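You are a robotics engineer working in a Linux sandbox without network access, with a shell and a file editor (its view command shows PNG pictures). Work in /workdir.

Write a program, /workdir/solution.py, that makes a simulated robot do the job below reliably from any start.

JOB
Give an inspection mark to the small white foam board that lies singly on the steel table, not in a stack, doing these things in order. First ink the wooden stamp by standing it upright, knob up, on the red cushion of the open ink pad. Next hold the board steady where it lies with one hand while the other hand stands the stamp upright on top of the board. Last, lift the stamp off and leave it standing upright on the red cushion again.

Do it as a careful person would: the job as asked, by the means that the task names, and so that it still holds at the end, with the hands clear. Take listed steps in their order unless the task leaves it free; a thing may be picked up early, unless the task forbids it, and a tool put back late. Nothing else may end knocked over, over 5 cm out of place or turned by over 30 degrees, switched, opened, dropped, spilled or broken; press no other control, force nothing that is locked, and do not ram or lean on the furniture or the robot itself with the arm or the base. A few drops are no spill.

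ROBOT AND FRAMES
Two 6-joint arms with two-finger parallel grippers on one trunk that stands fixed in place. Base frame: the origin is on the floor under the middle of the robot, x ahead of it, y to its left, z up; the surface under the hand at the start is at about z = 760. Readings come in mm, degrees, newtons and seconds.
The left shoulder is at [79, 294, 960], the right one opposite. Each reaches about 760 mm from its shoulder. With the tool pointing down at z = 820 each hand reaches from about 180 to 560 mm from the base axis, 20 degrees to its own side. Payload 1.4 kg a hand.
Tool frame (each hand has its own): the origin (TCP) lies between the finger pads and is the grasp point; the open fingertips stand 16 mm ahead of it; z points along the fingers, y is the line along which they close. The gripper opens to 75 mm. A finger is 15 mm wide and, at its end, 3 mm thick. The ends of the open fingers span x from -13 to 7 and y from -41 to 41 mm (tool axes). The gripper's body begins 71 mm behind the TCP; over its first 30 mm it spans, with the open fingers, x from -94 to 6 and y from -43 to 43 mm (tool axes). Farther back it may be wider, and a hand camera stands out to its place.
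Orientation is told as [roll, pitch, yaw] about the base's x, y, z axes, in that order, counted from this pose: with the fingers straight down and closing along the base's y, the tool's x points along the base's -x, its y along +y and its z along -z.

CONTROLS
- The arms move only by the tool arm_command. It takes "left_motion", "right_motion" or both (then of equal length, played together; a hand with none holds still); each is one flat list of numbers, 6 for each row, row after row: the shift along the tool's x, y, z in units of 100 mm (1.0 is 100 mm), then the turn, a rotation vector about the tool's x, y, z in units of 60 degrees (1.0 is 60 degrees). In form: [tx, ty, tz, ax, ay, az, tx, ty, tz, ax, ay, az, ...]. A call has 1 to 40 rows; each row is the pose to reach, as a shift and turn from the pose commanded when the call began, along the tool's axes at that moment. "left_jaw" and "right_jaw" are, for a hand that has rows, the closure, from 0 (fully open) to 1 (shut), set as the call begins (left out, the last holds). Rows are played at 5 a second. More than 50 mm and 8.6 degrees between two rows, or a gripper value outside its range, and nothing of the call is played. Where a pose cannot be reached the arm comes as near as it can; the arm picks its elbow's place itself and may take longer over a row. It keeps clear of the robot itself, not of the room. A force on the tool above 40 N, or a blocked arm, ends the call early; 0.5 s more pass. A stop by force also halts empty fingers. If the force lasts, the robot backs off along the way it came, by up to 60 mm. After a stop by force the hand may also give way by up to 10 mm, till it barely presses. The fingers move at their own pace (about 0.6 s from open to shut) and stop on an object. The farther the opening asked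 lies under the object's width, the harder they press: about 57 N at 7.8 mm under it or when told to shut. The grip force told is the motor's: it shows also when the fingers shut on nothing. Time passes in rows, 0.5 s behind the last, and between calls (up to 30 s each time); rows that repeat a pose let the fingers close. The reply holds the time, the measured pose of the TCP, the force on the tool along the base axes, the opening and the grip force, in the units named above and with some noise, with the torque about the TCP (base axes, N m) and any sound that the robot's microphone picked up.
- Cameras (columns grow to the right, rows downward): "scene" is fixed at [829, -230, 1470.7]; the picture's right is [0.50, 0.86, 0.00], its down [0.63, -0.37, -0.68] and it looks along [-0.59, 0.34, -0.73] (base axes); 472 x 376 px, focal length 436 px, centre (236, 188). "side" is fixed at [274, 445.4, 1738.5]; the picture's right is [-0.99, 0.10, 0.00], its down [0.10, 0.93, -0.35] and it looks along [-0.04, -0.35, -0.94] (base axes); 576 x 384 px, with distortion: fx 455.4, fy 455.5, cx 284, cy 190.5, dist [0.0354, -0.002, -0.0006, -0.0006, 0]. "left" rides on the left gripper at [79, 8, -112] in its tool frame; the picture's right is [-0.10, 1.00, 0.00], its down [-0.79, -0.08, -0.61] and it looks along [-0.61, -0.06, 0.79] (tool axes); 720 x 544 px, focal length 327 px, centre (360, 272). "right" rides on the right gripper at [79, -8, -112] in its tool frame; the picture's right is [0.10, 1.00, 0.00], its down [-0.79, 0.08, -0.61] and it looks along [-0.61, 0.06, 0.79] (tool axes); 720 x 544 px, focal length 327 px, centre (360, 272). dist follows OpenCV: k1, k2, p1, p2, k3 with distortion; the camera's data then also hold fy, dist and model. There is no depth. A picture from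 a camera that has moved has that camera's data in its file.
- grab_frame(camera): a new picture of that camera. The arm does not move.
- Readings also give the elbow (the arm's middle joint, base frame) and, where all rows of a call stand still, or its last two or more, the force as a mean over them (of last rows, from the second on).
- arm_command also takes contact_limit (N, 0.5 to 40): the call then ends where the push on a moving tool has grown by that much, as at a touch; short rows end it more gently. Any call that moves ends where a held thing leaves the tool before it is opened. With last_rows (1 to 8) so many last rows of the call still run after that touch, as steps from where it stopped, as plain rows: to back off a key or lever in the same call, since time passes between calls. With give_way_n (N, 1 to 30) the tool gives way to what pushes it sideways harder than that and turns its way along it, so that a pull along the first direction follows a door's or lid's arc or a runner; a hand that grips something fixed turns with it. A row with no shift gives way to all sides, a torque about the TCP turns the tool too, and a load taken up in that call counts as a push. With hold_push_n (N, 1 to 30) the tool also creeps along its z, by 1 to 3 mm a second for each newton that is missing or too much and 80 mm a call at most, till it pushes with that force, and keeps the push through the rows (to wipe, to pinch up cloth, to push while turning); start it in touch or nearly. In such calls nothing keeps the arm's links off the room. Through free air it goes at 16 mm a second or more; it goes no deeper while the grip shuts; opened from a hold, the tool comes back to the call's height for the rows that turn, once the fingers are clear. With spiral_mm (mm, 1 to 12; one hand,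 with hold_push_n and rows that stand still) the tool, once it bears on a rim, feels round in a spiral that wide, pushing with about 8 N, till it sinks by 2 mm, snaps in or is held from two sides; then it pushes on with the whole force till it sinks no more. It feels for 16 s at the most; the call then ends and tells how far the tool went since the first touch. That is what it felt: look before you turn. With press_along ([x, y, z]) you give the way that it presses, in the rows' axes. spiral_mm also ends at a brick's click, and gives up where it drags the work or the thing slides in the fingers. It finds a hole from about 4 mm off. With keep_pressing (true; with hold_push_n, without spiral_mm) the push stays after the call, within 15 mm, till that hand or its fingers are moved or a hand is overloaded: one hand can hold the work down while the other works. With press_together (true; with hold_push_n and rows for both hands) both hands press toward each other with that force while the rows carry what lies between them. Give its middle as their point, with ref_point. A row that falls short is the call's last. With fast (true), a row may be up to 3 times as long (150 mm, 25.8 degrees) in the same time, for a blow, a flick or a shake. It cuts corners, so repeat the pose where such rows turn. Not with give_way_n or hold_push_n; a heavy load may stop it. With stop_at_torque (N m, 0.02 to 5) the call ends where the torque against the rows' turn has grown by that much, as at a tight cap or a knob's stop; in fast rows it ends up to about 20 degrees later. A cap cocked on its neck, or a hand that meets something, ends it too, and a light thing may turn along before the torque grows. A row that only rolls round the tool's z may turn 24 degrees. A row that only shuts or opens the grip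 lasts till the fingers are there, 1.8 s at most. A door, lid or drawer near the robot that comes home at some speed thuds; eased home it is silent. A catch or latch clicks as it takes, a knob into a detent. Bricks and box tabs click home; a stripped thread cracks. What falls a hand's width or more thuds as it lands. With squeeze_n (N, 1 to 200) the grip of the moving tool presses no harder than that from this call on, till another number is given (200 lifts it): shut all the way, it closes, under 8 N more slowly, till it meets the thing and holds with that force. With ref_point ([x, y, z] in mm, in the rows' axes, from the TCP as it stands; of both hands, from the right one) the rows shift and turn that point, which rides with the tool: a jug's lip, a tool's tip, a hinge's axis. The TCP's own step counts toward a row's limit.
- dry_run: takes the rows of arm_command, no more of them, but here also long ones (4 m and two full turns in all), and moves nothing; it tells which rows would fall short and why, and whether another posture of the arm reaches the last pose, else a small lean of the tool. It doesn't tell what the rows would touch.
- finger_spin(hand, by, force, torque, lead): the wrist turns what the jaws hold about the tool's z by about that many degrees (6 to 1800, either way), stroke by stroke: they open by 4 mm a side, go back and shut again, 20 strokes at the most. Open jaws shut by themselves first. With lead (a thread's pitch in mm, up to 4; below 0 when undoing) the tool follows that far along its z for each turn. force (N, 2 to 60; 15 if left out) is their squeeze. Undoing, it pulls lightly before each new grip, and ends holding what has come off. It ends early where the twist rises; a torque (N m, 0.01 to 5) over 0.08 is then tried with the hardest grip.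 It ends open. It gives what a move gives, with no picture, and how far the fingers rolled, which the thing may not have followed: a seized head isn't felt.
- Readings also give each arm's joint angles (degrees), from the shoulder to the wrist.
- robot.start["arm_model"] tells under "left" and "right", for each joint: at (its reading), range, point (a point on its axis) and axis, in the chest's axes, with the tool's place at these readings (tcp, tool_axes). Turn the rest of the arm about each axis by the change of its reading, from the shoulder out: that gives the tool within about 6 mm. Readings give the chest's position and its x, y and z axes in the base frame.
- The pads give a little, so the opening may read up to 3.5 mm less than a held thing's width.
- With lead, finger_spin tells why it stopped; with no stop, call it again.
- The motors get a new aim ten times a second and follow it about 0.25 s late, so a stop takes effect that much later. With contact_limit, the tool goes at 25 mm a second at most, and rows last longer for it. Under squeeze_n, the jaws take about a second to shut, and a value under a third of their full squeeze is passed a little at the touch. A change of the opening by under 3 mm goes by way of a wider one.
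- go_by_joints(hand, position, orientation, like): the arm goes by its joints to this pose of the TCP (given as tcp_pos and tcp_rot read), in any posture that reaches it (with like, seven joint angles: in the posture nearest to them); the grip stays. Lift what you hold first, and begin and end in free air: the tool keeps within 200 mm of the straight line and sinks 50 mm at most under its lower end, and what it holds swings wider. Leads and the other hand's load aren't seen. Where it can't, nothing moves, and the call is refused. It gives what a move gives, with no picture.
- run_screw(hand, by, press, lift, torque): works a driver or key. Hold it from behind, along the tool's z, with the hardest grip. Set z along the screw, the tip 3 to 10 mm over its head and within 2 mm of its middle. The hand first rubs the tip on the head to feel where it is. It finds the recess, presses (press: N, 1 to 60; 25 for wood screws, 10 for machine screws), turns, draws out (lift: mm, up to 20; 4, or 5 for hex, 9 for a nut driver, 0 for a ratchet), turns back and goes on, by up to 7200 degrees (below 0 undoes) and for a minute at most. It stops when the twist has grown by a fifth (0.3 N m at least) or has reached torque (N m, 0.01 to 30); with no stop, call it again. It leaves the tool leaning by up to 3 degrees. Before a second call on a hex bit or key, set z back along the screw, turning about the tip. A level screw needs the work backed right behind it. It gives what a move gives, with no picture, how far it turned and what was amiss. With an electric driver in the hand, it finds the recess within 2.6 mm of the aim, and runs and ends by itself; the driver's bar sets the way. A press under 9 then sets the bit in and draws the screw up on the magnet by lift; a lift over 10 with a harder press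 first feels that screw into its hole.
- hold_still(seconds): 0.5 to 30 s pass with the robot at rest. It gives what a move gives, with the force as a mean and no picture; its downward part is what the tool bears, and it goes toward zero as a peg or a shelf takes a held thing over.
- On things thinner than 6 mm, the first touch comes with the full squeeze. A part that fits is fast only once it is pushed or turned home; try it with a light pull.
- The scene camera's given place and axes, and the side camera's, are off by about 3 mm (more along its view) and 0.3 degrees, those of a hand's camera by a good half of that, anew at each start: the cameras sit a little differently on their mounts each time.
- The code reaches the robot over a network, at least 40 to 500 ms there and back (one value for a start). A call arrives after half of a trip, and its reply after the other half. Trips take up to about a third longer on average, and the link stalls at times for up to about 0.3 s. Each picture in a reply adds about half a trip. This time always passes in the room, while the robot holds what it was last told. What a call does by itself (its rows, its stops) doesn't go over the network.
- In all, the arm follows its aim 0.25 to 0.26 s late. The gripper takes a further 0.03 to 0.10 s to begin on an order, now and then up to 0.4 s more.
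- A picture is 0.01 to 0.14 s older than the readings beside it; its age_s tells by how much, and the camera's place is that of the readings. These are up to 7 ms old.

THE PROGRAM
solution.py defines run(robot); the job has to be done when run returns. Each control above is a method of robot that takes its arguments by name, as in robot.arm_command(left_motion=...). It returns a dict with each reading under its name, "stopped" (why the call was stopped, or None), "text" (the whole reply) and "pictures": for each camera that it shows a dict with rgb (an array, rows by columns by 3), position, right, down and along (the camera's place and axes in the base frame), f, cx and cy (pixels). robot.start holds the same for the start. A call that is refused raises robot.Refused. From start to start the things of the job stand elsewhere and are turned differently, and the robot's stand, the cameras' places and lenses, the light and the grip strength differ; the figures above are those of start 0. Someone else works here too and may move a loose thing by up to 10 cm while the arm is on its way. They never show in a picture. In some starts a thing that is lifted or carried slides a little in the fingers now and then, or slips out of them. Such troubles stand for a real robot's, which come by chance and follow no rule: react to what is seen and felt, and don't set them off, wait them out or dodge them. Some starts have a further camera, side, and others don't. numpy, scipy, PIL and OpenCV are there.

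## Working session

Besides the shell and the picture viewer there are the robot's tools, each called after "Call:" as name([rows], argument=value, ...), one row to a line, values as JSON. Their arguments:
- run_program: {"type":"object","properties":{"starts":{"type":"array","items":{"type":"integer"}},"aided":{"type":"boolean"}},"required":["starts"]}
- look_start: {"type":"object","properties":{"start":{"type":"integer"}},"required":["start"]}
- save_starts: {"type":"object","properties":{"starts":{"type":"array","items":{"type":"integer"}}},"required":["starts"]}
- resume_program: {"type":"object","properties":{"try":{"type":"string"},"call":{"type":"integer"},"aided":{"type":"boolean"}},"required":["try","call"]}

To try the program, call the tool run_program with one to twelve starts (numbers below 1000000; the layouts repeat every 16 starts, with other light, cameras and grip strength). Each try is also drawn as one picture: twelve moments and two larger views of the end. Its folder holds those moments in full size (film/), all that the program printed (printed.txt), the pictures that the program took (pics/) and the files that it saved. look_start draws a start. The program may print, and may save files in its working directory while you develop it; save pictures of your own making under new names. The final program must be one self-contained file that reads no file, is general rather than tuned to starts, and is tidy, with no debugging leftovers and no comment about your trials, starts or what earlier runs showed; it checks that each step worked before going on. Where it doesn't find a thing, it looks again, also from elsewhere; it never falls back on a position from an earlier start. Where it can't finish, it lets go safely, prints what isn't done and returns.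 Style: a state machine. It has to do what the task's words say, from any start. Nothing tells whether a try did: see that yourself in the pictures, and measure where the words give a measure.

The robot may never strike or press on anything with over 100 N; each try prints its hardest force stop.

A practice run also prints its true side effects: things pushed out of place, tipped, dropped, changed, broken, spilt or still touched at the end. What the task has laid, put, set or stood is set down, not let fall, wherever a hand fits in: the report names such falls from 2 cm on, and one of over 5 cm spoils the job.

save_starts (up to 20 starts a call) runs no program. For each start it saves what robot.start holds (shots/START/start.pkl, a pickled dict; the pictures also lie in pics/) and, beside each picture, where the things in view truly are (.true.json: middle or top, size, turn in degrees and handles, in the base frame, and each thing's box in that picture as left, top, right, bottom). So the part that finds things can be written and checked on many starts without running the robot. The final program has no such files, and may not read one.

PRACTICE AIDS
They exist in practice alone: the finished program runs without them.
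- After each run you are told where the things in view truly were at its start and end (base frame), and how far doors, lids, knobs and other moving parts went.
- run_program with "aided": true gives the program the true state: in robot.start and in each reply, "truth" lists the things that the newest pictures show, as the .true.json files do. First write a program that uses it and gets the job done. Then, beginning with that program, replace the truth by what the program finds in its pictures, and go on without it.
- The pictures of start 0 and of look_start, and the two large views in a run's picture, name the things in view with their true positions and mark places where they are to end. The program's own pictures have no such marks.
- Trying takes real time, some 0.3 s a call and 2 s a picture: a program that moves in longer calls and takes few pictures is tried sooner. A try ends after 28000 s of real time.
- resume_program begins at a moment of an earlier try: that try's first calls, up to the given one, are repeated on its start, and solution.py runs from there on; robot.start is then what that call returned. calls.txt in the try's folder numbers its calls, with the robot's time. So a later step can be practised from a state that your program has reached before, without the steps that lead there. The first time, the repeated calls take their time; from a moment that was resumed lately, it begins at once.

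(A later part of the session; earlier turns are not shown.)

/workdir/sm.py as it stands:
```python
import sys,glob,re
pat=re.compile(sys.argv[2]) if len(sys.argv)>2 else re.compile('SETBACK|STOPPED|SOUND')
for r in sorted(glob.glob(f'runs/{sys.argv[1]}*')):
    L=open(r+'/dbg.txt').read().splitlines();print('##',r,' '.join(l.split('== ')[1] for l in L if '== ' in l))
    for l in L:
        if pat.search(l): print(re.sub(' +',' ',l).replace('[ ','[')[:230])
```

```bash
cd /workdir; python sm.py $(ls runs | tail -1 | cut -c1-3) 'SETBACK|STOPPED|SOUND|touch_down|bearing'
```

```text
## runs/011_start10 survey fetch ink hold mark put_back check recover survey recover survey recover survey recover survey recover survey recover survey recover survey recover survey recover survey recover survey recover survey recover survey give_up
[18 t 38] r touch_down [-1.1 0.2 2.2 0.1 0.0 -0.3] F [2.5, 2.4, 7.9]
[32 t 74] l bearing [-1.7, 0.62, 2.41]
[34 t 78] l bearing [1.86, 0.25, 7.89]
[45 t 102] l bearing [-5.3, 1.77, 7.29]
[47 t 105] r touch_down [-1.3 -2.7 -3.2 -0.1 0.6 -0.2] F [-4.1, -1.9, 2.1]
[52 t 112] l bearing [-4.57, 1.49, 7.77]
[62 t 128] r touch_down [-0.2 1.5 -1.2 0.4 0.2 -0.0] F [0.8, -1.3, 4.4]
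[68 t 143] !! SETBACK check arm_command was refused: row 1 steps farther than a row can; nothing moved
[68 t 143] !! SETBACK survey arm_command was refused: row 1 steps farther than a row can; nothing moved
[68 t 143] !! SETBACK survey arm_command was refused: row 1 steps farther than a row can; nothing moved
[68 t 143] !! SETBACK survey arm_command was refused: row 1 steps farther than a row can; nothing moved
[68 t 143] !! SETBACK survey arm_command was refused: row 1 steps farther than a row can; nothing moved
[68 t 143] !! SETBACK survey arm_command was refused: row 1 steps farther than a row can; nothing moved
[68 t 143] !! SETBACK survey arm_command was refused: row 1 steps farther than a row can; nothing moved
[68 t 143] !! SETBACK survey arm_command was refused: row 1 steps farther than a row can; nothing moved
[68 t 143] !! SETBACK survey arm_command was refused: row 1 steps farther than a row can; nothing moved
[68 t 143] !! SETBACK survey arm_command was refused: row 1 steps farther than a row can; nothing moved
[68 t 143] !! SETBACK survey arm_command was refused: row 1 steps farther than a row can; nothing moved
[68 t 143] !! SETBACK survey arm_command was refused: row 1 steps farther than a row can; nothing moved
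[68 t 143] !! SETBACK survey arm_command was refused: row 1 steps farther than a row can; nothing moved
## runs/011_start2 survey fetch ink hold mark recover survey fetch ink hold mark recover survey fetch ink hold mark put_back check
[21 t 37] l touch_down [1.0 2.9 -1.1 0.4 0.1 0.2] F [0.7, -1.2, 4.1]
[35 t 65] r bearing [-0.38, 0.14, 1.6]
[37 t 68] r bearing [-2.4, -1.37, 7.01]
[51 t 89] r bearing [-3.83, -1.14, 7.04]
[53 t 93] l touch_down [1.6 3.2 -0.2 0.4 0.0 0.2] F [1.1, -2.8, 3.9]
[57 t 98] !! SETBACK mark the stamp did not stay upright
[78 t 135] l touch_down [-0.1 0.1 -0.8 -0.2 0.1 0.2] F [-0.6, -0.1, 4.5]
[94 t 166] r bearing [-2.47, -1.04, 1.61]
[96 t 169] r bearing [-0.41, -0.51, 5.91]
[106 t 188] !! SETBACK mark the board has moved
[110 t 199] l touch_down [0.2 -0.4 4.0 -0.3 -0.5 0.2] F [1.9, -1.7, 7.5]
[137 t 253] l touch_down [1.6 -0.6 -4.4 -0.2 -0.5 0.2] F [1.1, 0.9, 5.0]
[152 t 284] r bearing [-0.11, -0.32, 1.72]
[154 t 288] r bearing [1.33, -0.74, 7.02]
[168 t 313] r bearing [0.45, -0.63, 6.48]
[172 t 318] l touch_down [2.3 -2.0 -4.4 -0.4 -0.4 0.0] F [4.5, -3.1, 1.3]
[177 t 325] r bearing [0.13, -0.59, 6.36]
[189 t 344] l touch_down [0.7 -1.0 -1.0 -0.3 -0.0 0.4] F [-0.4, -0.1, 5.4]
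## runs/011_start3 survey fetch ink hold mark put_back check recover survey recover survey recover survey recover survey recover survey recover survey recover survey recover survey recover survey recover survey recover survey recover survey give_up
[25 t 37] l touch_down [2.3 -1.2 2.3 -0.2 -0.4 -0.2] F [-1.2, 1.4, 8.7]
[40 t 73] r bearing [0.18, 0.07, 1.24]
[42 t 77] r bearing [2.2, -0.2, 6.72]
[53 t 100] r bearing [-4.93, -1.83, 6.33]
[58 t 107] l touch_down [0.2 -1.2 -4.8 -0.0 -0.2 0.0] F [0.8, 0.3, 3.5]
[63 t 113] r bearing [-3.83, -1.57, 6.64]
[71 t 128] l touch_down [4.5 -0.6 -1.7 -0.5 -0.9 -0.0] F [0.2, 0.8, 4.8]
[77 t 140] !! SETBACK check arm_command was refused: row 1 steps farther than a row can; nothing moved
[77 t 140] !! SETBACK survey arm_command was refused: row 1 steps farther than a row can; nothing moved
[77 t 140] !! SETBACK survey arm_command was refused: row 1 steps farther than a row can; nothing moved
[77 t 140] !! SETBACK survey arm_command was refused: row 1 steps farther than a row can; nothing moved
[77 t 140] !! SETBACK survey arm_command was refused: row 1 steps farther than a row can; nothing moved
[77 t 140] !! SETBACK survey arm_command was refused: row 1 steps farther than a row can; nothing moved
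[77 t 140] !! SETBACK survey arm_command was refused: row 1 steps farther than a row can; nothing moved
[77 t 140] !! SETBACK survey arm_command was refused: row 1 steps farther than a row can; nothing moved
[77 t 140] !! SETBACK survey arm_command was refused: row 1 steps farther than a row can; nothing moved
[77 t 140] !! SETBACK survey arm_command was refused: row 1 steps farther than a row can; nothing moved
[77 t 140] !! SETBACK survey arm_command was refused: row 1 steps farther than a row can; nothing moved
[77 t 140] !! SETBACK survey arm_command was refused: row 1 steps farther than a row can; nothing moved
[77 t 140] !! SETBACK survey arm_command was refused: row 1 steps farther than a row can; nothing moved
## runs/011_start6 survey fetch ink hold mark put_back check
[19 t 40] l touch_down [0.2 -0.0 -1.4 -0.1 -0.3 0.0] F [-0.6, 0.4, 6.9]
[33 t 77] r bearing [0.22, -0.12, 1.66]
[35 t 81] r bearing [-1.69, -1.45, 7.45]
[46 t 102] r bearing [-1.15, -0.87, 7.35]
[49 t 106] l touch_down [0.2 -0.7 -7.2 -0.2 0.1 -0.3] F [1.2, -1.7, 3.5]
[54 t 113] r bearing [-1.1, -0.72, 7.33]
[64 t 130] l touch_down [2.1 -0.2 1.6 0.4 -0.5 -0.3] F [-3.0, 1.7, 12.5]
```

```bash
cd /workdir && wc -l src/*.py && cat src/a_geometry.py
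```

```text
  188 src/a_geometry.py
  403 src/b_vision.py
   52 src/c_terrain.py
  241 src/d_hands.py
  184 src/e_plans.py
  324 src/f_job.py
 1392 total
"""Ink the stamp, mark the single foam board while holding it, and leave the stamp on its pad.

The fixed cameras give a first plan of the table. Each grasp and each set-down is then steered
by the working hand's camera, by fitting the outlines of the things; the same fit tells how far
the hand truly lies from its readings. Poses are 4 x 4 matrices in the base frame, in mm; angles
are in degrees.
"""
import contextlib
import enum
import itertools
from collections import namedtuple

import cv2
import numpy as np
from scipy.spatial.distance import cdist
from scipy.spatial.transform import Rotation

HANDS = ("left", "right")
TABLE = 760.0


class Setback(Exception):
    """A step did not work; the hands are to be freed and the table looked at anew."""


# ---------------------------------------------------------------- poses

def shift(x=0.0, y=0.0, z=0.0):
    """Translation; takes arrays too."""
    offset = np.stack(np.broadcast_arrays(x, y, z), -1)
    pose = np.tile(np.eye(4), offset.shape[:-1] + (1, 1))
    pose[..., :3, 3] = offset
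    return pose


def turn(axis, degrees):
    """Rotation about "x", "y" or "z"; takes arrays too."""
    angle = np.radians(degrees)
    i, j = {"x": (1, 2), "y": (2, 0), "z": (0, 1)}[axis]
    pose = np.tile(np.eye(4), np.shape(angle) + (1, 1))
    pose[..., i, i] = pose[..., j, j] = np.cos(angle)
    pose[..., j, i] = np.sin(angle)
    pose[..., i, j] = -np.sin(angle)
    return pose


def nudged(pose, change):
    """The pose shifted by change[:3] and turned on the spot by the rotation vector change[3:]."""
    result = np.array(pose, float)
    result[..., :3, 3] += change[:3]
    result[..., :3, :3] = cv2.Rodrigues(np.radians(change[3:]))[0] @ result[..., :3, :3]
    return result


def difference(start, end):
    """The change that nudges start to end."""
    rotation = Rotation.from_matrix(end[:3, :3] @ start[:3, :3].T)
    return np.r_[end[:3, 3] - start[:3, 3], rotation.as_rotvec(degrees=True)]


def gap(start, end):
    """Distance and angle between two poses."""
    change = difference(start, end)
    return np.linalg.norm(change[:3]), np.linalg.norm(change[3:])


def place(pose, points):
    """Points given in the pose's frame, in the frame that the pose is given in."""
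    return points @ np.swapaxes(pose[..., :3, :3], -1, -2) + pose[..., None, :3, 3]


def heading(pose, axis=0):
    return np.degrees(np.arctan2(pose[..., 1, axis], pose[..., 0, axis]))


def lean(pose):
    """Angle of the pose's z from the vertical."""
    return np.degrees(np.arccos(np.clip(pose[..., 2, 2], -1, 1)))


def wrap(degrees, period=360.0):
    return (degrees + period / 2) % period - period / 2


def corners(xs, ys, zs):
    return np.array(list(itertools.product(xs, ys, zs)), float)


# ---------------------------------------------------------------- the arms

FINGERS_DOWN = turn("y", 180)
ARM_FOOT = {"left": (60.0, 300.0, 960.0), "right": (60.0, -300.0, 960.0)}
SHOULDER_OUT, UPPER_ARM, FOREARM, FOREARM_CRANK, WRIST = 20.0, 264.0, 252.24, 13.76, 74.0
WRIST_TO_TOOL = turn("y", 90) @ shift(44.0, 0.0, 166.3)
BEAM = np.array([[-130.0, -440.0, 790.0], [152.0, 440.0, 856.0]])

# The joints, alike for both arms: swing, shoulder, elbow, wrist pitch, wrist yaw, roll.
JOINT_LIMITS = np.array([[-130, -70, 32, -85, -75, -112], [130, 110, 170, 85, 75, 112]], float)
JOINT_EASE = np.array([[-90, -20, 60, -60, -30, -60], [90, 80, 150, 72, 30, 60]], float)
JOINT_STIFFNESS = np.array([80.0, 80.0, 80.0, 10.0, 10.0, 10.0])    # N m per radian
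JOINT_DRAG = np.array([0.2, 0.5, 0.5, 0.3, 0.3, 0.25])              # lag that friction leaves


def aim(azimuth, tilt):
    """Tool orientation: fingers down, then tilted to point toward the azimuth."""
    return turn("z", azimuth) @ turn("y", -np.asarray(tilt)) @ FINGERS_DOWN


def joints_for(hand, tool):
    """Inverse kinematics for any array of poses; NaN where the arm is too short."""
    wrist = (tool @ np.linalg.inv(WRIST_TO_TOOL))
    x, y, z = np.moveaxis(wrist[..., :3, 3] - ARM_FOOT[hand], -1, 0)
    swing = np.degrees(np.arctan2(y, x))
    local = turn("z", -swing) @ wrist
    pitch = np.arctan2(-local[..., 2, 0], local[..., 0, 0])
    yaw = np.degrees(np.arcsin(np.clip(local[..., 1, 0], -1, 1)))
    roll = np.degrees(np.arctan2(-local[..., 1, 2], local[..., 1, 1]))
    out = np.hypot(x, y) - SHOULDER_OUT - WRIST * np.cos(pitch)
    up = z + WRIST * np.sin(pitch)
    span = np.hypot(out, up)
    with np.errstate(invalid="ignore"):
        inner = np.arccos((UPPER_ARM ** 2 + FOREARM ** 2 - span ** 2) / (2 * UPPER_ARM * FOREARM))
        rise = np.arccos((UPPER_ARM ** 2 + span ** 2 - FOREARM ** 2) / (2 * UPPER_ARM * span))
    shoulder = 90 - np.degrees(np.arctan2(up, out) + rise)
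    elbow = 180 + FOREARM_CRANK - np.degrees(inner)
    bend = wrap(np.degrees(pitch) - shoulder - elbow + 90)
    return np.stack([swing, shoulder, elbow, bend, yaw, roll], -1)


def links_at(hand, joints):
    """Forward kinematics: frames of the upper arm, the forearm, the wrist and the tool."""
    swing, shoulder, elbow, bend, yaw, roll = np.moveaxis(joints, -1, 0)
    upper = shift(*ARM_FOOT[hand]) @ turn("z", swing) @ shift(SHOULDER_OUT) @ turn("y", shoulder)
    fore = upper @ shift(z=UPPER_ARM) @ turn("y", elbow - 90 - FOREARM_CRANK)
    wrist = fore @ shift(FOREARM) @ turn("y", bend + FOREARM_CRANK)
    tool = wrist @ shift(WRIST) @ turn("z", yaw) @ turn("x", roll) @ WRIST_TO_TOOL
    return upper, fore, wrist, tool


def tool_at(hand, joints):
    return links_at(hand, joints)[3]


def strain(joints):
    """0 for an easy posture, rising toward the joints' limits, infinite beyond them."""
    over = np.maximum((joints - JOINT_EASE[1]) / (JOINT_LIMITS[1] - JOINT_EASE[1]),
                      (joints - JOINT_EASE[0]) / (JOINT_LIMITS[0] - JOINT_EASE[0]))
    return np.where((over <= 1).all(-1), (over.clip(0) ** 2).sum(-1), np.inf)


def hand_balls(opening):
    """Balls (x, y, z, radius) in the tool frame that enclose the hand and its camera."""
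    finger = [(-2, 1, 10, 6), (-3, 2, 0, 10), (-6, 4, -15, 13), (-10, 8, -33, 17),
              (-32, 8, -40, 15), (-8, 15, -55, 18), (-42, 15, -58, 17), (-76, 15, -58, 17)]
    balls = [(x, side * (opening / 2 + y), z, r) for x, y, z, r in finger for side in (-1, 1)]
    balls += [(x, y, -76, 20) for x in (-12, -44, -76) for y in (-28, 0, 28)]
    balls += [(-44, 0, z, 33) for z in (-105, -135, -165, -190)]
    balls += [(0, 0, -116, 12), (25, 0, -118, 12), (52, 0, -120, 12), (87, 0, -122, 22)]
    return np.array(balls, float)


UPPER_BALLS = np.array([(0, 0, z, 48) for z in (70, 135, 200, 264)], float)
FORE_BALLS = np.array([(x, 0, 25 - x / 10, 45) for x in (40, 95, 150, 205)], float)
WRIST_BALLS = np.array([(0, 0, 0, 46), (42, 0, 40, 30), (55, 0, 72, 36), (76, 0, 55, 36),
                        (76, 0, 78, 36)], float)
UPPER_BALL_COUNT = len(UPPER_BALLS)
ARM_BALL_COUNT = len(UPPER_BALLS) + len(FORE_BALLS) + len(WRIST_BALLS)


def arm_balls(hand, joints, opening):
    """Centres (..., n, 3) and radii (n) of balls that enclose the whole arm."""
    groups = (UPPER_BALLS, FORE_BALLS, WRIST_BALLS, hand_balls(opening))
    centres = [place(frame, group[:, :3]) for frame, group in zip(links_at(hand, joints), groups)]
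    return np.concatenate(centres, -2), np.concatenate([group[:, 3] for group in groups])


def room_between(these, those):
    """Least distance of each posture in these (centres, radii) from all balls in those."""
    centres, radii = these
    others = those[0].reshape(-1, 3)
    other_radii = np.resize(those[1], len(others))
    nearest = (cdist(centres.reshape(-1, 3), others) - other_radii).min(1)
    return (nearest.reshape(centres.shape[:-1]) - radii).min(-1)


def room_to_beam(centres, radii):
    outside = np.maximum(BEAM[0] - centres, centres - BEAM[1]).clip(0)
    return (np.linalg.norm(outside, axis=-1) - radii).min(-1)
```

```bash
cd /workdir && cat src/b_vision.py
```

```text
# ---------------------------------------------------------------- the things
# The stamp's origin is the middle of its foot, the pad's that of its cushion, the board's that
# of its top. Their x runs along their long side.

STAMP_HALF, CUSHION_HALF, BOARD_HALF = np.array([(29.0, 16.0), (51.4, 31.6), (76.5, 52.5)])
TRAY_HALF = np.array([55.0, 36.0])
STAMP_HEIGHT, KNOB_HEIGHT, KNOB_WIDTH = 77.0, 66.0, 30.0
CUSHION_TOP, BOARD_TOP = TABLE + 14.0, TABLE + 34.0
KNOB = shift(z=KNOB_HEIGHT)


def block(half, low, high):
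    return corners((-half[0], half[0]), (-half[1], half[1]), (low, high))


def turned_part(*profile):
    angles = np.linspace(0, 2 * np.pi, 28, endpoint=False)
    return np.array([(r * np.cos(a), r * np.sin(a), z) for z, r in profile for a in angles])


STAMP_PARTS = [
    np.vstack([block(STAMP_HALF - (0, 1), 5.5, 21), block(STAMP_HALF - (1, 0), 5.5, 21),
               block(STAMP_HALF - 1, 4.5, 22)]),
    turned_part((22, 10.3), (35.5, 6.2)),
    turned_part((35.5, 6.2), (47, 7)),
    turned_part((47, 7), (61, 14.1), (67, 15), (71.5, 14), (77, 11.1))]
BOARD_FACE, BOARD_BODY = block(BOARD_HALF - 0.5, 0, 0), block(BOARD_HALF - 0.5, -34, 0)
CUSHION_FACE = block(CUSHION_HALF, 0, 0)

# face: convex parts that show the thing's colour; body: those that may; inside and outside:
# points that should and should not show it.
Shape = namedtuple("Shape", "face body inside outside")


def flat_shape(half, face, body):
    steps = np.linspace(-0.92, 0.92, 7)
    ring = [(x, y, 0) for x in steps * half[0] for y in (-half[1] - 7, half[1] + 7)]
    ring += [(x, y, 0) for y in steps * half[1] for x in (-half[0] - 7, half[0] + 7)]
    return Shape([face], [body], corners(steps * half[0], steps * half[1], (0,)), np.array(ring))


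SHAPES = {
    "stamp": Shape(STAMP_PARTS, STAMP_PARTS,
                   np.vstack([corners((-26, -13, 0, 13, 26), (-13, 0, 13), (8, 20)),
                              corners((-8, 8), (-8, 8), (60, 66, 73)),
                              corners((0,), (0,), (30, 36, 42, 48, 54))]), np.empty((0, 3))),
    "pad": flat_shape(CUSHION_HALF, CUSHION_FACE, CUSHION_FACE),
    "board": flat_shape(BOARD_HALF, BOARD_FACE, BOARD_BODY)}

# How the stamp can rest on a surface: upright, on a long side, on an end.
UPRIGHT = np.eye(4)
FALLEN = [shift(z=16) @ turn("x", 90), shift(z=29.5) @ turn("y", 106)]
WORK_AREA = np.array([[150.0, -480.0], [760.0, 520.0]])


def within(pose, half, points):
    """How far points lie inside a level rectangle; negative outside it."""
    local = (points[..., :2] - pose[:2, 3]) @ pose[:2, :2]
    return (half - np.abs(local)).min(-1)


def surface_under(points, things):
    """Height of what the stamp would rest on at these points."""
    height = np.full(points.shape[:-1], TABLE)
    for name, half, top in (("pad", TRAY_HALF, CUSHION_TOP), ("board", BOARD_HALF, BOARD_TOP)):
        if name in things:
            height = np.where(within(things[name], half, points) > 0, top, height)
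    return height


# ---------------------------------------------------------------- seeing

Sighting = namedtuple("Sighting", "pose error quality")

# Standard deviations: shifts in mm, then turns in degrees.
ANYWHERE_LEVEL = np.array([60, 60, 0.5, 0.5, 0.5, 40])
ANYWHERE_LOOSE = np.array([60, 60, 4, 10, 10, 40])
AS_KNOWN = np.array([4, 4, 0.5, 0.5, 0.5, 2])
IN_FINGERS = np.array([6, 6, 6, 10, 10, 10])
EXACT = np.full(6, 0.01)
HAND_SLANT = np.array([0.01, 0.01, 3, 3, 3, 0.01])
HAND_DRIFT = np.array([3, 3, 3, 2.5, 2.5, 2.5])

HAND_ERROR_MAX = np.array([30, 30, 16, 10, 10, 15])
LEVEL = 5.0                             # lean under which a thing counts as level
SURE, LIKELY, FAINT = 0.88, 0.72, 0.55  # qualities of a Sighting


def camera_pose(picture):
    pose = np.eye(4)
    for column, key in enumerate(("right", "down", "along", "position")):
        pose[:3, column] = picture[key]
    pose[:3, :3] = Rotation.from_matrix(pose[:3, :3]).as_matrix()
    return pose


class View:
    """One picture: its geometry, and where it shows wood, red cushion and white foam.

    For a hand camera, mount is its pose in the tool frame, and error is the change that nudges
    the tool's pose as read to its true pose.
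    """

    def __init__(self, picture, grey=None, mount=None, opening=0.0):
        self.on_hand = mount is not None
        self.mount = mount if self.on_hand else np.eye(4)
        self.tool = camera_pose(picture) @ np.linalg.inv(self.mount)
        self.focal = np.array([picture["f"], picture.get("fy") or picture["f"]], float)
        self.centre = np.array([picture["cx"], picture["cy"]], float) - 0.5
        self.distortion = np.array(picture.get("dist", np.zeros(5)), float)
        image = cv2.GaussianBlur(np.asarray(picture["rgb"], np.float32), (0, 0), 0.7)
        self.size = np.array(image.shape[1::-1])
        self.hidden = np.zeros(image.shape[:2], bool)
        if self.on_hand:
            self.hidden = self.silhouette(self._gripper(opening), self.tool, np.zeros(6))
        self.shaded = self.hidden.copy()
        self.grey = self._table_colour(image) if grey is None else grey
        red, green, blue = cv2.split(image / self.grey.astype(np.float32))
        warm, yellow = np.log((red + 0.05) / (green + 0.05)), np.log((green + 0.05) / (blue + 0.05))
        self.masks = {
            "stamp": (warm > 0.1) & (warm < 0.62) & (yellow > 0.1) & (warm + yellow > 0.3),
            "pad": (warm > 0.62) & (yellow < 0.25) & (red > 0.35),
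            "board": (green > 1.35) & (warm + yellow < -0.04) & (warm + yellow > -0.35)}
        self.signals = {"stamp": red - blue - (red - green - 1.6 * (green - blue)).clip(0),
                        "pad": red - green - 1.2 * (green - blue).clip(0),
                        "board": blue / 2}
        self.not_table = (green > 1.6) | (np.hypot(warm, yellow) > 0.17)

    @staticmethod
    def _gripper(opening):
        inner = opening / 2
        finger = np.vstack([corners((-5, 2), (inner, inner + 3), (16,)),
                            corners((-40, 6), (inner, inner + 31), (-52,))])
        body = corners((-94, 6), (-inner - 33, inner + 33), (-52, -100))
        return [finger, finger * (1, -1, 1), body, corners((-74, -6), (-45, 45), (-60, -140))]

    def _table_colour(self, image):
        table = corners(np.arange(220, 650, 12), np.arange(-400, 400, 12), (TABLE,))
        pixels = self.project(table, np.zeros(6))
        column, row = pixels[self.shows(pixels)].round().astype(int).T
        return np.median(image[row, column], 0)

    def project(self, points, error):
        camera = nudged(self.tool, error) @ self.mount
        local = (points - camera[:3, 3]) @ camera[:3, :3]
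        flat = local[..., :2] / np.maximum(local[..., 2:], 5.0)
        if self.distortion.any():
            k1, k2, p1, p2, k3 = self.distortion
            x, y = np.moveaxis(flat.clip(-2, 2), -1, 0)
            square = x * x + y * y
            radial = 1 + square * (k1 + square * (k2 + square * k3))
            flat = np.stack([x * radial + 2 * p1 * x * y + p2 * (square + 2 * x * x),
                             y * radial + 2 * p2 * x * y + p1 * (square + 2 * y * y)], -1)
        return flat * self.focal + self.centre

    def point_at(self, pixel, height, error):
        """Where the pixel's ray comes down to that height, and how far away; None if never."""
        camera = nudged(self.tool, error) @ self.mount
        ray = camera[:3, :3] @ np.r_[(pixel - self.centre) / self.focal, 1]
        depth = (height - camera[2, 3]) / min(ray[2], -1e-6)
        return (camera[:3, 3] + depth * ray, depth) if 0 < depth < 2500 else None

    def sample(self, image, pixels):
        column, row = np.moveaxis(pixels.clip(0, self.size - 1).round().astype(int), -1, 0)
        return image[row, column]

    def shows(self, pixels):
        return ((pixels > 3) & (pixels < self.size - 4)).all(-1) & ~self.sample(self.hidden, pixels)

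    def silhouette(self, parts, pose, error):
        mask = np.zeros(self.size[::-1], np.uint8)
        for part in parts:
            pixels = self.project(place(pose, part), error).clip(-8000, 8000)
            cv2.fillConvexPoly(mask, cv2.convexHull((pixels * 8).astype(np.int32)), 1, shift=3)
        return mask > 0

    def shade(self, centres, radii, error):
        """Note that these balls may stand between the camera and the table."""
        camera = nudged(self.tool, error) @ self.mount
        depths = (centres - camera[:3, 3]) @ camera[:3, 2]
        mask = self.shaded.astype(np.uint8)
        for pixel, radius, depth in zip(self.project(centres, error), radii, depths):
            if depth > 2 * radius and (np.abs(pixel - self.centre) < self.size).all():
                cv2.circle(mask, pixel.astype(int), int(self.focal[0] * radius / depth), 1, -1)
        self.shaded = mask > 0

    def covered(self, name):
        """Pixels that tell nothing about this thing, since something stands before it."""
        return self.hidden if name == "stamp" else self.shaded | grown(self.masks["stamp"], 3)


def grown(mask, pixels):
    kernel = cv2.getStructuringElement(cv2.MORPH_ELLIPSE, (2 * pixels + 1, 2 * pixels + 1))
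    return cv2.dilate(mask.astype(np.uint8), kernel) > 0


def outline(view, parts, pose, error):
    """Points (in the thing's frame) along the outline of convex parts, with outward normals."""
    rims = []
    for part in parts:
        pixels = view.project(place(pose, part), error)
        hull = cv2.convexHull(pixels.astype(np.float32), returnPoints=False)[:, 0]
        sides = np.roll(pixels[hull], -1, 0) - pixels[hull]
        lengths = np.linalg.norm(sides, axis=1) + 1e-9
        rims.append((part[hull], pixels[hull], sides[:, ::-1] * (1, -1) / lengths[:, None], lengths))
    spacing = max(2.0, sum(rim[3].sum() for rim in rims) / 250)
    points, normals = [], []
    for rim in rims:
        vertices, _, outward, lengths = rim
        starts = np.r_[0, np.cumsum(lengths)]
        along = np.arange(spacing / 2, starts[-1], spacing)
        side = np.searchsorted(starts, along) - 1
        share = ((along - starts[side]) / lengths[side])[:, None]
        samples = vertices[side] * (1 - share) + np.roll(vertices, -1, 0)[side] * share
        beside = view.project(place(pose, samples), error) + 1.5 * outward[side]
        free = np.ones(len(side), bool)
        for other in rims:
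            if other is not rim:
                free &= ((beside[:, None] - other[1]) * other[2]).sum(-1).max(1) > 0
        points.append(samples[free])
        normals.append(outward[side][free])
    return np.vstack(points), np.vstack(normals)


def find_edges(view, name, pixels, normals, reach):
    """For each pixel, the spot along its normal where the thing's colour ends, if there is one."""
    offsets = np.arange(-reach - 3, reach + 3.1, 0.5)
    lines = (pixels[:, None] + normals[:, None] * offsets[:, None]).astype(np.float32)
    signal = cv2.remap(view.signals[name], lines, None, cv2.INTER_LINEAR,
                       borderMode=cv2.BORDER_REPLICATE)
    inside = view.sample(view.masks[name], lines)
    offsets = offsets[6:-6]
    drop = signal[:, 4:-8] - signal[:, 8:-4]
    inner_edge = inside[:, 12:] * (0.4 if name == "board" else 0.9)
    score = drop * inside[:, :-12] * (1 - inner_edge) * np.exp(-0.5 * (offsets / (reach + 1)) ** 2)
    rows, best = np.arange(len(pixels)), score.argmax(1).clip(1, len(offsets) - 2)
    before, peak, after = (drop[rows, best + step] for step in (-1, 0, 1))
    fine = ((before - after) / np.minimum(2 * (before - 2 * peak + after), -1e-6)).clip(-1, 1)
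    edges = pixels + normals * (offsets[best] + fine / 2)[:, None]
    return edges, (score[rows, best] > 0.03) & view.shows(edges)


def fit(view, name, start, expected, spread, error_spread, reaches=(14, 10, 7, 5, 3, 2, 2)):
    """Fit a thing's pose and the hand's error to the edges; start and expected are Sightings."""
    shape, pose, error = SHAPES[name], start.pose, start.error
    covered = view.covered(name)
    stiffness = 1 / np.r_[spread, error_spread] ** 2
    for reach in reaches:
        points, normals = outline(view, shape.face, pose, error)
        if len(points) < 10:
            return Sighting(pose, error, 0.0)

        def pixels(change):
            return view.project(place(nudged(pose, change[:6]), points), error + change[6:])

        now = pixels(np.zeros(12))
        edges, found = find_edges(view, name, now, normals, reach)
        found &= ~view.sample(covered, edges + 2 * normals)
        slopes = np.array([((pixels(0.01 * step) - now) * normals).sum(1) / 0.01
                           for step in np.eye(12)]).T
        misses = ((edges - now) * normals).sum(1)
        pull = np.r_[difference(pose, expected.pose), expected.error - error] * stiffness
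        change = np.zeros(12)
        for _ in range(4):
            weights = 0.4 * found / (1 + ((misses - slopes @ change) / (0.25 * reach)) ** 2)
            change = np.linalg.solve(slopes.T @ (slopes * weights[:, None]) + np.diag(stiffness),
                                     slopes.T @ (weights * misses) + pull)
        pose, error = nudged(pose, change[:6]), error + change[6:]
    return Sighting(pose, error, fit_quality(view, name, pose, error))


def fit_quality(view, name, pose, error):
    """1 where colour fills the outline, stops at it and the whole is in view; down to 0."""
    shape, mask, covered = SHAPES[name], view.masks[name], view.covered(name)
    points, normals = outline(view, shape.face, pose, error)
    pixels = view.project(place(pose, points), error)
    seen = view.shows(pixels) & ~view.sample(covered, pixels + 2 * normals)
    face = view.silhouette(shape.face, pose, error) & ~covered
    if seen.sum() < 10 or not face.any():
        return 0.0
    edges, found = find_edges(view, name, pixels, normals, 4)
    slack = 1.2 if name != "board" else 1.2 + len(points) / 150
    support = (found & (np.linalg.norm(edges - pixels, axis=1) < slack))[seen].mean()
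    body = grown(view.silhouette(shape.body, pose, error), 2)
    ring = grown(body, 4) & ~body & ~covered
    spill = mask[ring].mean() if ring.any() else 1.0
    return max(0.0, (support + mask[face].mean()) / 2 - 1.5 * spill - 0.3 * (1 - seen.mean()))


def rough_poses(view, name, error, things, rests):
    """Poses on the table in which the thing would best explain the patches of its colour."""
    shape, mask = SHAPES[name], view.masks[name]
    evidence = np.where(view.covered(name), 0.0, mask * 2.0 - 1)
    evidence = np.pad(evidence[1:-1, 1:-1], 1).astype(np.float32)
    evidence = cv2.GaussianBlur(evidence, (0, 0), 3.0 if view.on_hand else 1.0)
    heights = {"stamp": (TABLE, CUSHION_TOP, BOARD_TOP), "pad": (CUSHION_TOP,),
               "board": (BOARD_TOP,)}[name]
    size = np.ptp(shape.inside, axis=0).max()
    steps = np.linspace(-0.3, 0.3, 9) * size
    _, _, stats, middles = cv2.connectedComponentsWithStats(grown(mask, 1).astype(np.uint8))
    patches = [i for i in 1 + np.argsort(-stats[1:, cv2.CC_STAT_AREA])[:12]]
    ranked = []
    for patch, height, rest in itertools.product(patches, heights, rests):
        middle = place(rest, shape.inside).mean(0)
        hit = view.point_at(middles[patch], height + middle[2], error)
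        if hit is None or (hit[0][:2] < WORK_AREA[0]).any() or (hit[0][:2] > WORK_AREA[1]).any():
            continue
        if not 0.05 < stats[patch, cv2.CC_STAT_AREA] / (size * view.focal[0] / hit[1]) ** 2 < 4:
            continue
        x, y, yaw = corners(steps, steps, range(0, 180 if rest is UPRIGHT else 360, 12)).T
        poses = (shift(hit[0][0] + x, hit[0][1] + y, height) @ turn("z", yaw)
                 @ shift(-middle[0], -middle[1]) @ rest)
        score = view.sample(evidence, view.project(place(poses, shape.inside), error)).mean(1)
        if len(shape.outside):
            around = view.sample(evidence, view.project(place(poses, shape.outside), error))
            score -= around.clip(0).mean(1)
        if name == "stamp":
            below = surface_under(place(poses, np.array([(0.0, 0.0, 20.0)]))[:, 0], things)
            score[below != height] = -1
        for _ in range(2):
            best = score.argmax()
            ranked.append((score[best], len(ranked), poses[best]))
            score[np.abs(wrap(yaw - yaw[best], 180 if rest is UPRIGHT else 360)) < 30] = -1
    return [pose for score, _, pose in sorted(ranked, reverse=True)[:2 + 2 * len(rests)] if score > 0]


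def better(*sightings):
    return max(sightings, key=lambda sighting: sighting.quality)


def best_fit(view, name, guesses, error, spread):
    """The best Sighting that grows out of the guesses."""
    best = Sighting(None, error, 0.0)
    for guess in guesses:
        start = Sighting(guess, error, 0.0)
        if view.on_hand:
            sighting = fit(view, name, start, start, spread, HAND_SLANT)
            excess = (np.abs(sighting.error) / HAND_ERROR_MAX).max() - 1
            sighting = sighting._replace(quality=sighting.quality - max(excess, 0))
        else:
            sighting = fit(view, name, start, start, spread, EXACT, (5, 4, 3, 2, 2))
        best = better(best, sighting)
        if best.quality > SURE:
            break
    return best


def find(view, name, error, things):
    """The best Sighting of a thing, wherever it is in the view."""
    known = things.get(name)
    as_known = [] if known is None else [known]
    spread = ANYWHERE_LEVEL
    level = [pose for pose in as_known if lean(pose) < LEVEL]
    best = best_fit(view, name, level + rough_poses(view, name, error, things, [UPRIGHT]),
                    error, spread)
    if name == "stamp" and best.quality < SURE:
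        loose = best_fit(view, name, as_known + rough_poses(view, name, error, things, FALLEN),
                         error, ANYWHERE_LOOSE)
        if loose.quality > best.quality + 0.08:
            best, spread = loose, ANYWHERE_LOOSE
    if best.quality == 0 or known is None:
        return best
    best = best._replace(pose=like(best.pose, known))
    if view.on_hand and not moved(known, best.pose):
        spread = np.r_[AS_KNOWN[:2], spread[2:5], AS_KNOWN[5]]
        expected = Sighting(settled(known), error, 0.0)
        best = fit(view, name, best, expected, spread, HAND_DRIFT, (3, 2))
    return best


def find_held(view, expected, error):
    """The Sighting of the stamp near its expected pose, where it may have swung or slid."""
    tool = nudged(view.tool, error)
    about_knob = expected @ KNOB
    best = Sighting(None, error, 0.0)
    for slide, swing in itertools.product((0, 10), (0, 15, -15, 32, -32, 50, -50)):
        guess = nudged(about_knob, np.r_[0, 0, -slide, swing * tool[:3, 1]]) @ np.linalg.inv(KNOB)
        start = Sighting(guess, error, 0.0)
        sighting = fit(view, "stamp", start, start, IN_FINGERS, EXACT)
        if sighting.quality > best.quality + 0.04:
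            best = sighting
        if best.quality > 0.8:
            break
    return best


def moved(before, now):
    if now is None:
        return True
    distance, angle = gap(before, like(now, before))
    return distance > 22 or angle > 12


def like(pose, other):
    """Of a thing's two poses that look alike, the one nearer to other."""
    return pose if np.sum(pose[:3, :2] * other[:3, :2]) >= 0 else pose @ turn("z", 180)


def settled(pose):
    """The pose made level, if it nearly is."""
    return shift(*pose[:3, 3]) @ turn("z", heading(pose)) if lean(pose) < LEVEL else pose
```

```bash
cd /workdir && cat src/c_terrain.py src/d_hands.py
```

```text
# ---------------------------------------------------------------- the lie of the table

CELL = 5.0
CELLS = np.stack(np.meshgrid(*(np.arange(low, high, CELL) for low, high in WORK_AREA.T), [TABLE],
                             indexing="ij"), -1)[:, :, 0]
CLUTTER_TOP = TABLE + 48.0
PAD_WITH_LID_HALF = TRAY_HALF * (1, 3)      # the lid lies open on one long side or the other
STAMP_BOX = block(STAMP_HALF, 0, STAMP_HEIGHT)


def clutter_in(view, things):
    """The cells where the view shows something that is neither the table nor one of the things."""
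    explained = view.shaded
    for name, pose in things.items():
        explained = explained | grown(view.silhouette(SHAPES[name].body, pose, np.zeros(6)), 6)
    strange = cv2.morphologyEx((view.not_table & ~explained).astype(np.uint8), cv2.MORPH_OPEN,
                               np.ones((3, 3), np.uint8)) > 0
    pixels = view.project(CELLS + (0, 0, 20), np.zeros(6))
    return view.shows(pixels) & view.sample(strange, pixels) & (CELLS[..., 0] > BEAM[1, 0] + 70)


class Terrain:
    """Heights of what stands on the table."""

    def __init__(self, things, clutter, without=()):
        self.heights = np.where(grown(clutter, 3), CLUTTER_TOP, TABLE).astype(np.float32)
        for name in set(things) - set(without):
            if name == "stamp":
                box = place(things[name], STAMP_BOX)
                pose, half, top = shift(*box.mean(0)), np.ptp(box, axis=0)[:2] / 2, box[:, 2].max()
            else:
                pose, top = things[name], things[name][2, 3]
                half = PAD_WITH_LID_HALF if name == "pad" else BOARD_HALF
            self.heights[(within(pose, half, CELLS) > 0) & (self.heights < top)] = top
        self.spread = {}

    def height(self, points, radius):
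        """The greatest height within the radius of each point."""
        cells = int(np.ceil(radius / CELL))
        if cells not in self.spread:
            disc = cv2.getStructuringElement(cv2.MORPH_ELLIPSE, (2 * cells + 1, 2 * cells + 1))
            self.spread[cells] = cv2.dilate(self.heights, disc)
        index = ((points[..., :2] - WORK_AREA[0]) / CELL).round().astype(int)
        row, column = np.moveaxis(index.clip(0, np.array(self.heights.shape) - 1), -1, 0)
        return self.spread[cells][row, column]

    def room(self, centres, radii):
        """Least room between each posture's balls and the table's things or the robot's beam."""
        above = centres[..., 2] - radii - self.height(centres, 20)
        return np.minimum(above.min(-1), room_to_beam(centres, radii))


# ---------------------------------------------------------------- moving

BRISK, GENTLE, SLOW = 40.0, 22.0, 8.0   # mm a row
ROW_TURN, ROWS_PER_CALL = 5.0, 40
FULL_OPENING, OPENING, SQUEEZE = 75.0, 62.0, 40.0
FINGERTIP = np.array([[-2.0, 0.0, 16.0]])
PARKED = {"left": shift(300, 390, 985) @ aim(15, 8), "right": shift(300, -390, 985) @ aim(-15, 8)}


def line(start, end, count=12):
    """Poses on the straight way from start to end."""
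    change = difference(start, end)
    return np.array([nudged(start, share * change) for share in np.linspace(0, 1, count)])


def standoff(tool, share=1.0):
    """The pose from which the hand looks at its work and goes in."""
    return shift(z=20 * share) @ tool @ shift(z=-70 * share)


class Rig:
    """The robot, its latest readings and its cameras."""

    def __init__(self, robot):
        self.robot, self.readings = robot, robot.start
        pictures = robot.start["pictures"]
        self.fixed_cameras = [name for name in ("scene", "side") if name in pictures]
        self.hands = left, right = [Hand(self, name) for name in HANDS]
        left.other, right.other = right, left

    def call(self, control, **arguments):
        try:
            return getattr(self.robot, control)(**arguments)
        except self.robot.Refused as refusal:
            raise Setback(f"{control} was refused: {refusal}") from None

    def act(self, control, **arguments):
        self.readings = self.call(control, **arguments)

    def picture(self, camera):
        return self.call("grab_frame", camera=camera)["pictures"][camera]

    def view(self, camera):
        """A new View from a fixed camera."""
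        view = View(self.picture(camera))
        for hand in self.hands:
            view.shade(*hand.balls(), np.zeros(6))
        return view


class Hand:
    """One arm. It takes true poses, and allows for its error, its friction and its softness."""

    def __init__(self, rig, name):
        self.rig, self.name, self.other = rig, name, None
        self.error = np.zeros(6)                        # nudges the pose as read to the true one
        self.lag = np.array([-JOINT_DRAG, JOINT_DRAG])  # command less reading: falling, rising
        self.commanded, self.in_step = self.pose_read, False
        self.grip = None                                # the tool in the held stamp's frame
        self.close_in = False                           # whether it is down among the things
        picture = rig.readings["pictures"][name]
        self.mount = np.linalg.inv(self.pose_read) @ camera_pose(picture)
        self.grey = View(picture, None, self.mount, self.opening).grey

    def reading(self, what):
        return self.rig.readings[f"{self.name}_{what}"]

    @property
    def opening(self):
        return self.reading("grip_width")

    @property
    def pose_read(self):
        roll, pitch, yaw = self.reading("tcp_rot")
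        return (shift(*self.reading("tcp_pos")) @ turn("z", yaw) @ turn("y", pitch)
                @ turn("x", roll) @ FINGERS_DOWN)

    @property
    def pose(self):
        return nudged(self.pose_read, self.error)

    @property
    def joints(self):
        return joints_for(self.name, self.pose_read)

    @property
    def stamp(self):
        """Pose of the held stamp."""
        return self.pose @ np.linalg.inv(self.grip)

    def joints_to(self, poses):
        return joints_for(self.name, nudged(poses, -self.error))

    def balls(self, joints=None, opening=None):
        return arm_balls(self.name, self.joints if joints is None else joints,
                         self.opening if opening is None else opening)

    def view(self):
        """A new View from this hand's camera."""
        view = View(self.rig.picture(self.name), self.grey, self.mount, self.opening)
        view.shade(*self.other.balls(), self.error)
        return view

    def play(self, joints, **options):
        """Command these joint angles, one set a row."""
        tools = tool_at(self.name, joints)
        for first in range(0, len(tools), ROWS_PER_CALL):
            batch = tools[first:first + ROWS_PER_CALL]
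            steps = np.linalg.inv(self.commanded) @ batch
            turns = Rotation.from_matrix(steps[:, :3, :3]).as_rotvec(degrees=True)
            options[f"{self.name}_motion"] = np.c_[steps[:, :3, 3] / 100, turns / 60].ravel().tolist()
            self.rig.act("arm_command", **options)
            self.commanded = batch[-1]
            if self.rig.readings["stopped"]:
                self.stopped(self.rig.readings["stopped"])

    def stopped(self, reason):
        self.commanded, self.in_step = self.pose_read, False
        raise Setback(f"the {self.name} arm stopped short: {reason}")

    def get_in_step(self):
        """Make the pose last commanded a known one; the hand has to be in free air."""
        if not self.in_step:
            pose = self.pose_read
            self.rig.act("go_by_joints", hand=self.name, position=list(self.reading("tcp_pos")),
                         orientation=list(self.reading("tcp_rot")),
                         like=list(self.reading("joint angles")))
            self.commanded, self.in_step = pose, True

    def follow(self, path, pace, push=None):
        """Go through the joint angles of path, easing in and out.

        Each joint is commanded ahead by its lag. In free air the lag is measured anew at the end;
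        on a way into contact, push holds the angles to add by then.
        """
        path = np.vstack([self.joints, path])
        if not np.isfinite(path).all():
            raise Setback(f"the {self.name} arm does not reach")
        tools = tool_at(self.name, path)
        steps = np.array([gap(*pair) for pair in zip(tools, tools[1:])]) / (pace, ROW_TURN)
        marks = np.r_[0, np.cumsum(steps.max(1) + 1e-6)]
        share = np.linspace(0, 1, int(1.5 * marks[-1]) + 3)
        share = share * share * (3 - 2 * share)
        joints = np.array([np.interp(share * marks[-1], marks, angles) for angles in path.T]).T
        rising = (np.diff(joints, axis=0) > 0).astype(int)
        commands = joints[1:] + self.lag[rising, range(6)]
        if push is not None:
            self.play(commands + share[1:, None] * push)
            return
        self.play(commands)
        if gap(tools[-1], self.pose_read)[0] > 30:
            self.stopped("it is far from its aim")
        self.lag[rising[-1], range(6)] = (commands[-1] - self.joints).clip(-2, 2)

    def require_room(self, path, terrain):
        """Refuse a path that comes close to the other arm or to the table's things."""
        if not np.isfinite(path).all():
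            raise Setback(f"the {self.name} arm does not reach")
        balls = self.balls(np.vstack([self.joints, path]))
        for room, least in ((room_between(balls, self.other.balls()), 8), (terrain.room(*balls), 0)):
            if room.min() < min(least, room[0] - 3):
                raise Setback(f"the {self.name} arm has no room")

    def travel(self, pose, terrain):
        """Go a long way by the joints, in an arch."""
        self.back_off()
        self.get_in_step()
        share = np.linspace(0, 1, 21)[1:]
        path = self.joints + share[:, None] * (self.joints_to(pose) - self.joints)
        path[:, 1] -= min(6, gap(self.pose, pose)[0] / 40) * np.sin(np.pi * share)
        self.require_room(path, terrain)
        self.follow(path, BRISK)

    def park(self, terrain):
        if gap(self.pose, PARKED[self.name])[0] > 40:
            self.travel(PARKED[self.name], terrain)

    def go_in(self, pose):
        """Go from near the pose's standoff to the pose."""
        self.close_in = True
        halfway = standoff(pose, 0.5)
        way = np.vstack([line(self.pose, halfway)[1:], line(halfway, pose)[1:]])
        self.follow(self.joints_to(way), GENTLE)

    def back_off(self):
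        """Leave the things by the way in, or else by raising the shoulder."""
        if self.close_in:
            path = self.joints_to(line(self.pose, standoff(self.pose))[1:])
            if not np.isfinite(path).all():
                path = self.joints - np.linspace(1, 10, 10)[:, None] * np.eye(6)[1]
            self.follow(path, GENTLE)
            self.close_in = False

    def glide(self, pose, pace=GENTLE):
        """Go in a straight line."""
        self.follow(self.joints_to(line(self.pose, pose)[1:]), pace)

    def settle(self, pose):
        """Go in a straight line and correct until the hand is there."""
        for _ in range(4):
            distance, angle = gap(self.pose, pose)
            if distance < 2 and angle < 1:
                return
            self.glide(pose)
        if gap(self.pose, pose)[0] > 6:
            raise Setback(f"the {self.name} hand does not get to its place")

    def press(self, pose, force):
        """Go to the pose, commanded so far beyond it that the fingertips push straight down."""
        path = self.joints_to(line(self.pose, pose)[1:])
        heights = place(tool_at(self.name, path[-1] + np.eye(7, 6) / 100), FINGERTIP)[:, 0, 2]
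        levers = (heights[:6] - heights[6]) / np.radians(0.01) / 1000
        self.follow(path, SLOW / 2, -np.degrees(force * levers / JOINT_STIFFNESS))

    def touch_down(self, pose):
        """Sink to the pose and on, until what is held bears on something."""
        for depth in (6, 11, 16):
            self.press(shift(z=-depth) @ pose, 0)
            if self.pose[2, 3] > pose[2, 3] - depth + 2.5:
                return
        raise Setback(f"the {self.name} hand met no surface")

    def bearing(self):
        """The upward force on the tool."""
        self.rig.act("hold_still", seconds=0.6)
        return self.reading("mean force")[2]

    def relax(self):
        """Take the push off, without moving."""
        self.play(np.linspace(joints_for(self.name, self.commanded), self.joints + self.lag.mean(0), 4))

    def set_opening(self, opening):
        if abs(self.opening - opening) < 3:
            return
        still = np.tile(joints_for(self.name, self.commanded), (7, 1))
        self.play(still, squeeze_n=SQUEEZE, **{f"{self.name}_jaw": 1 - opening / FULL_OPENING})

    def holds_something(self):
        return 8 < self.opening < KNOB_WIDTH + 6
```

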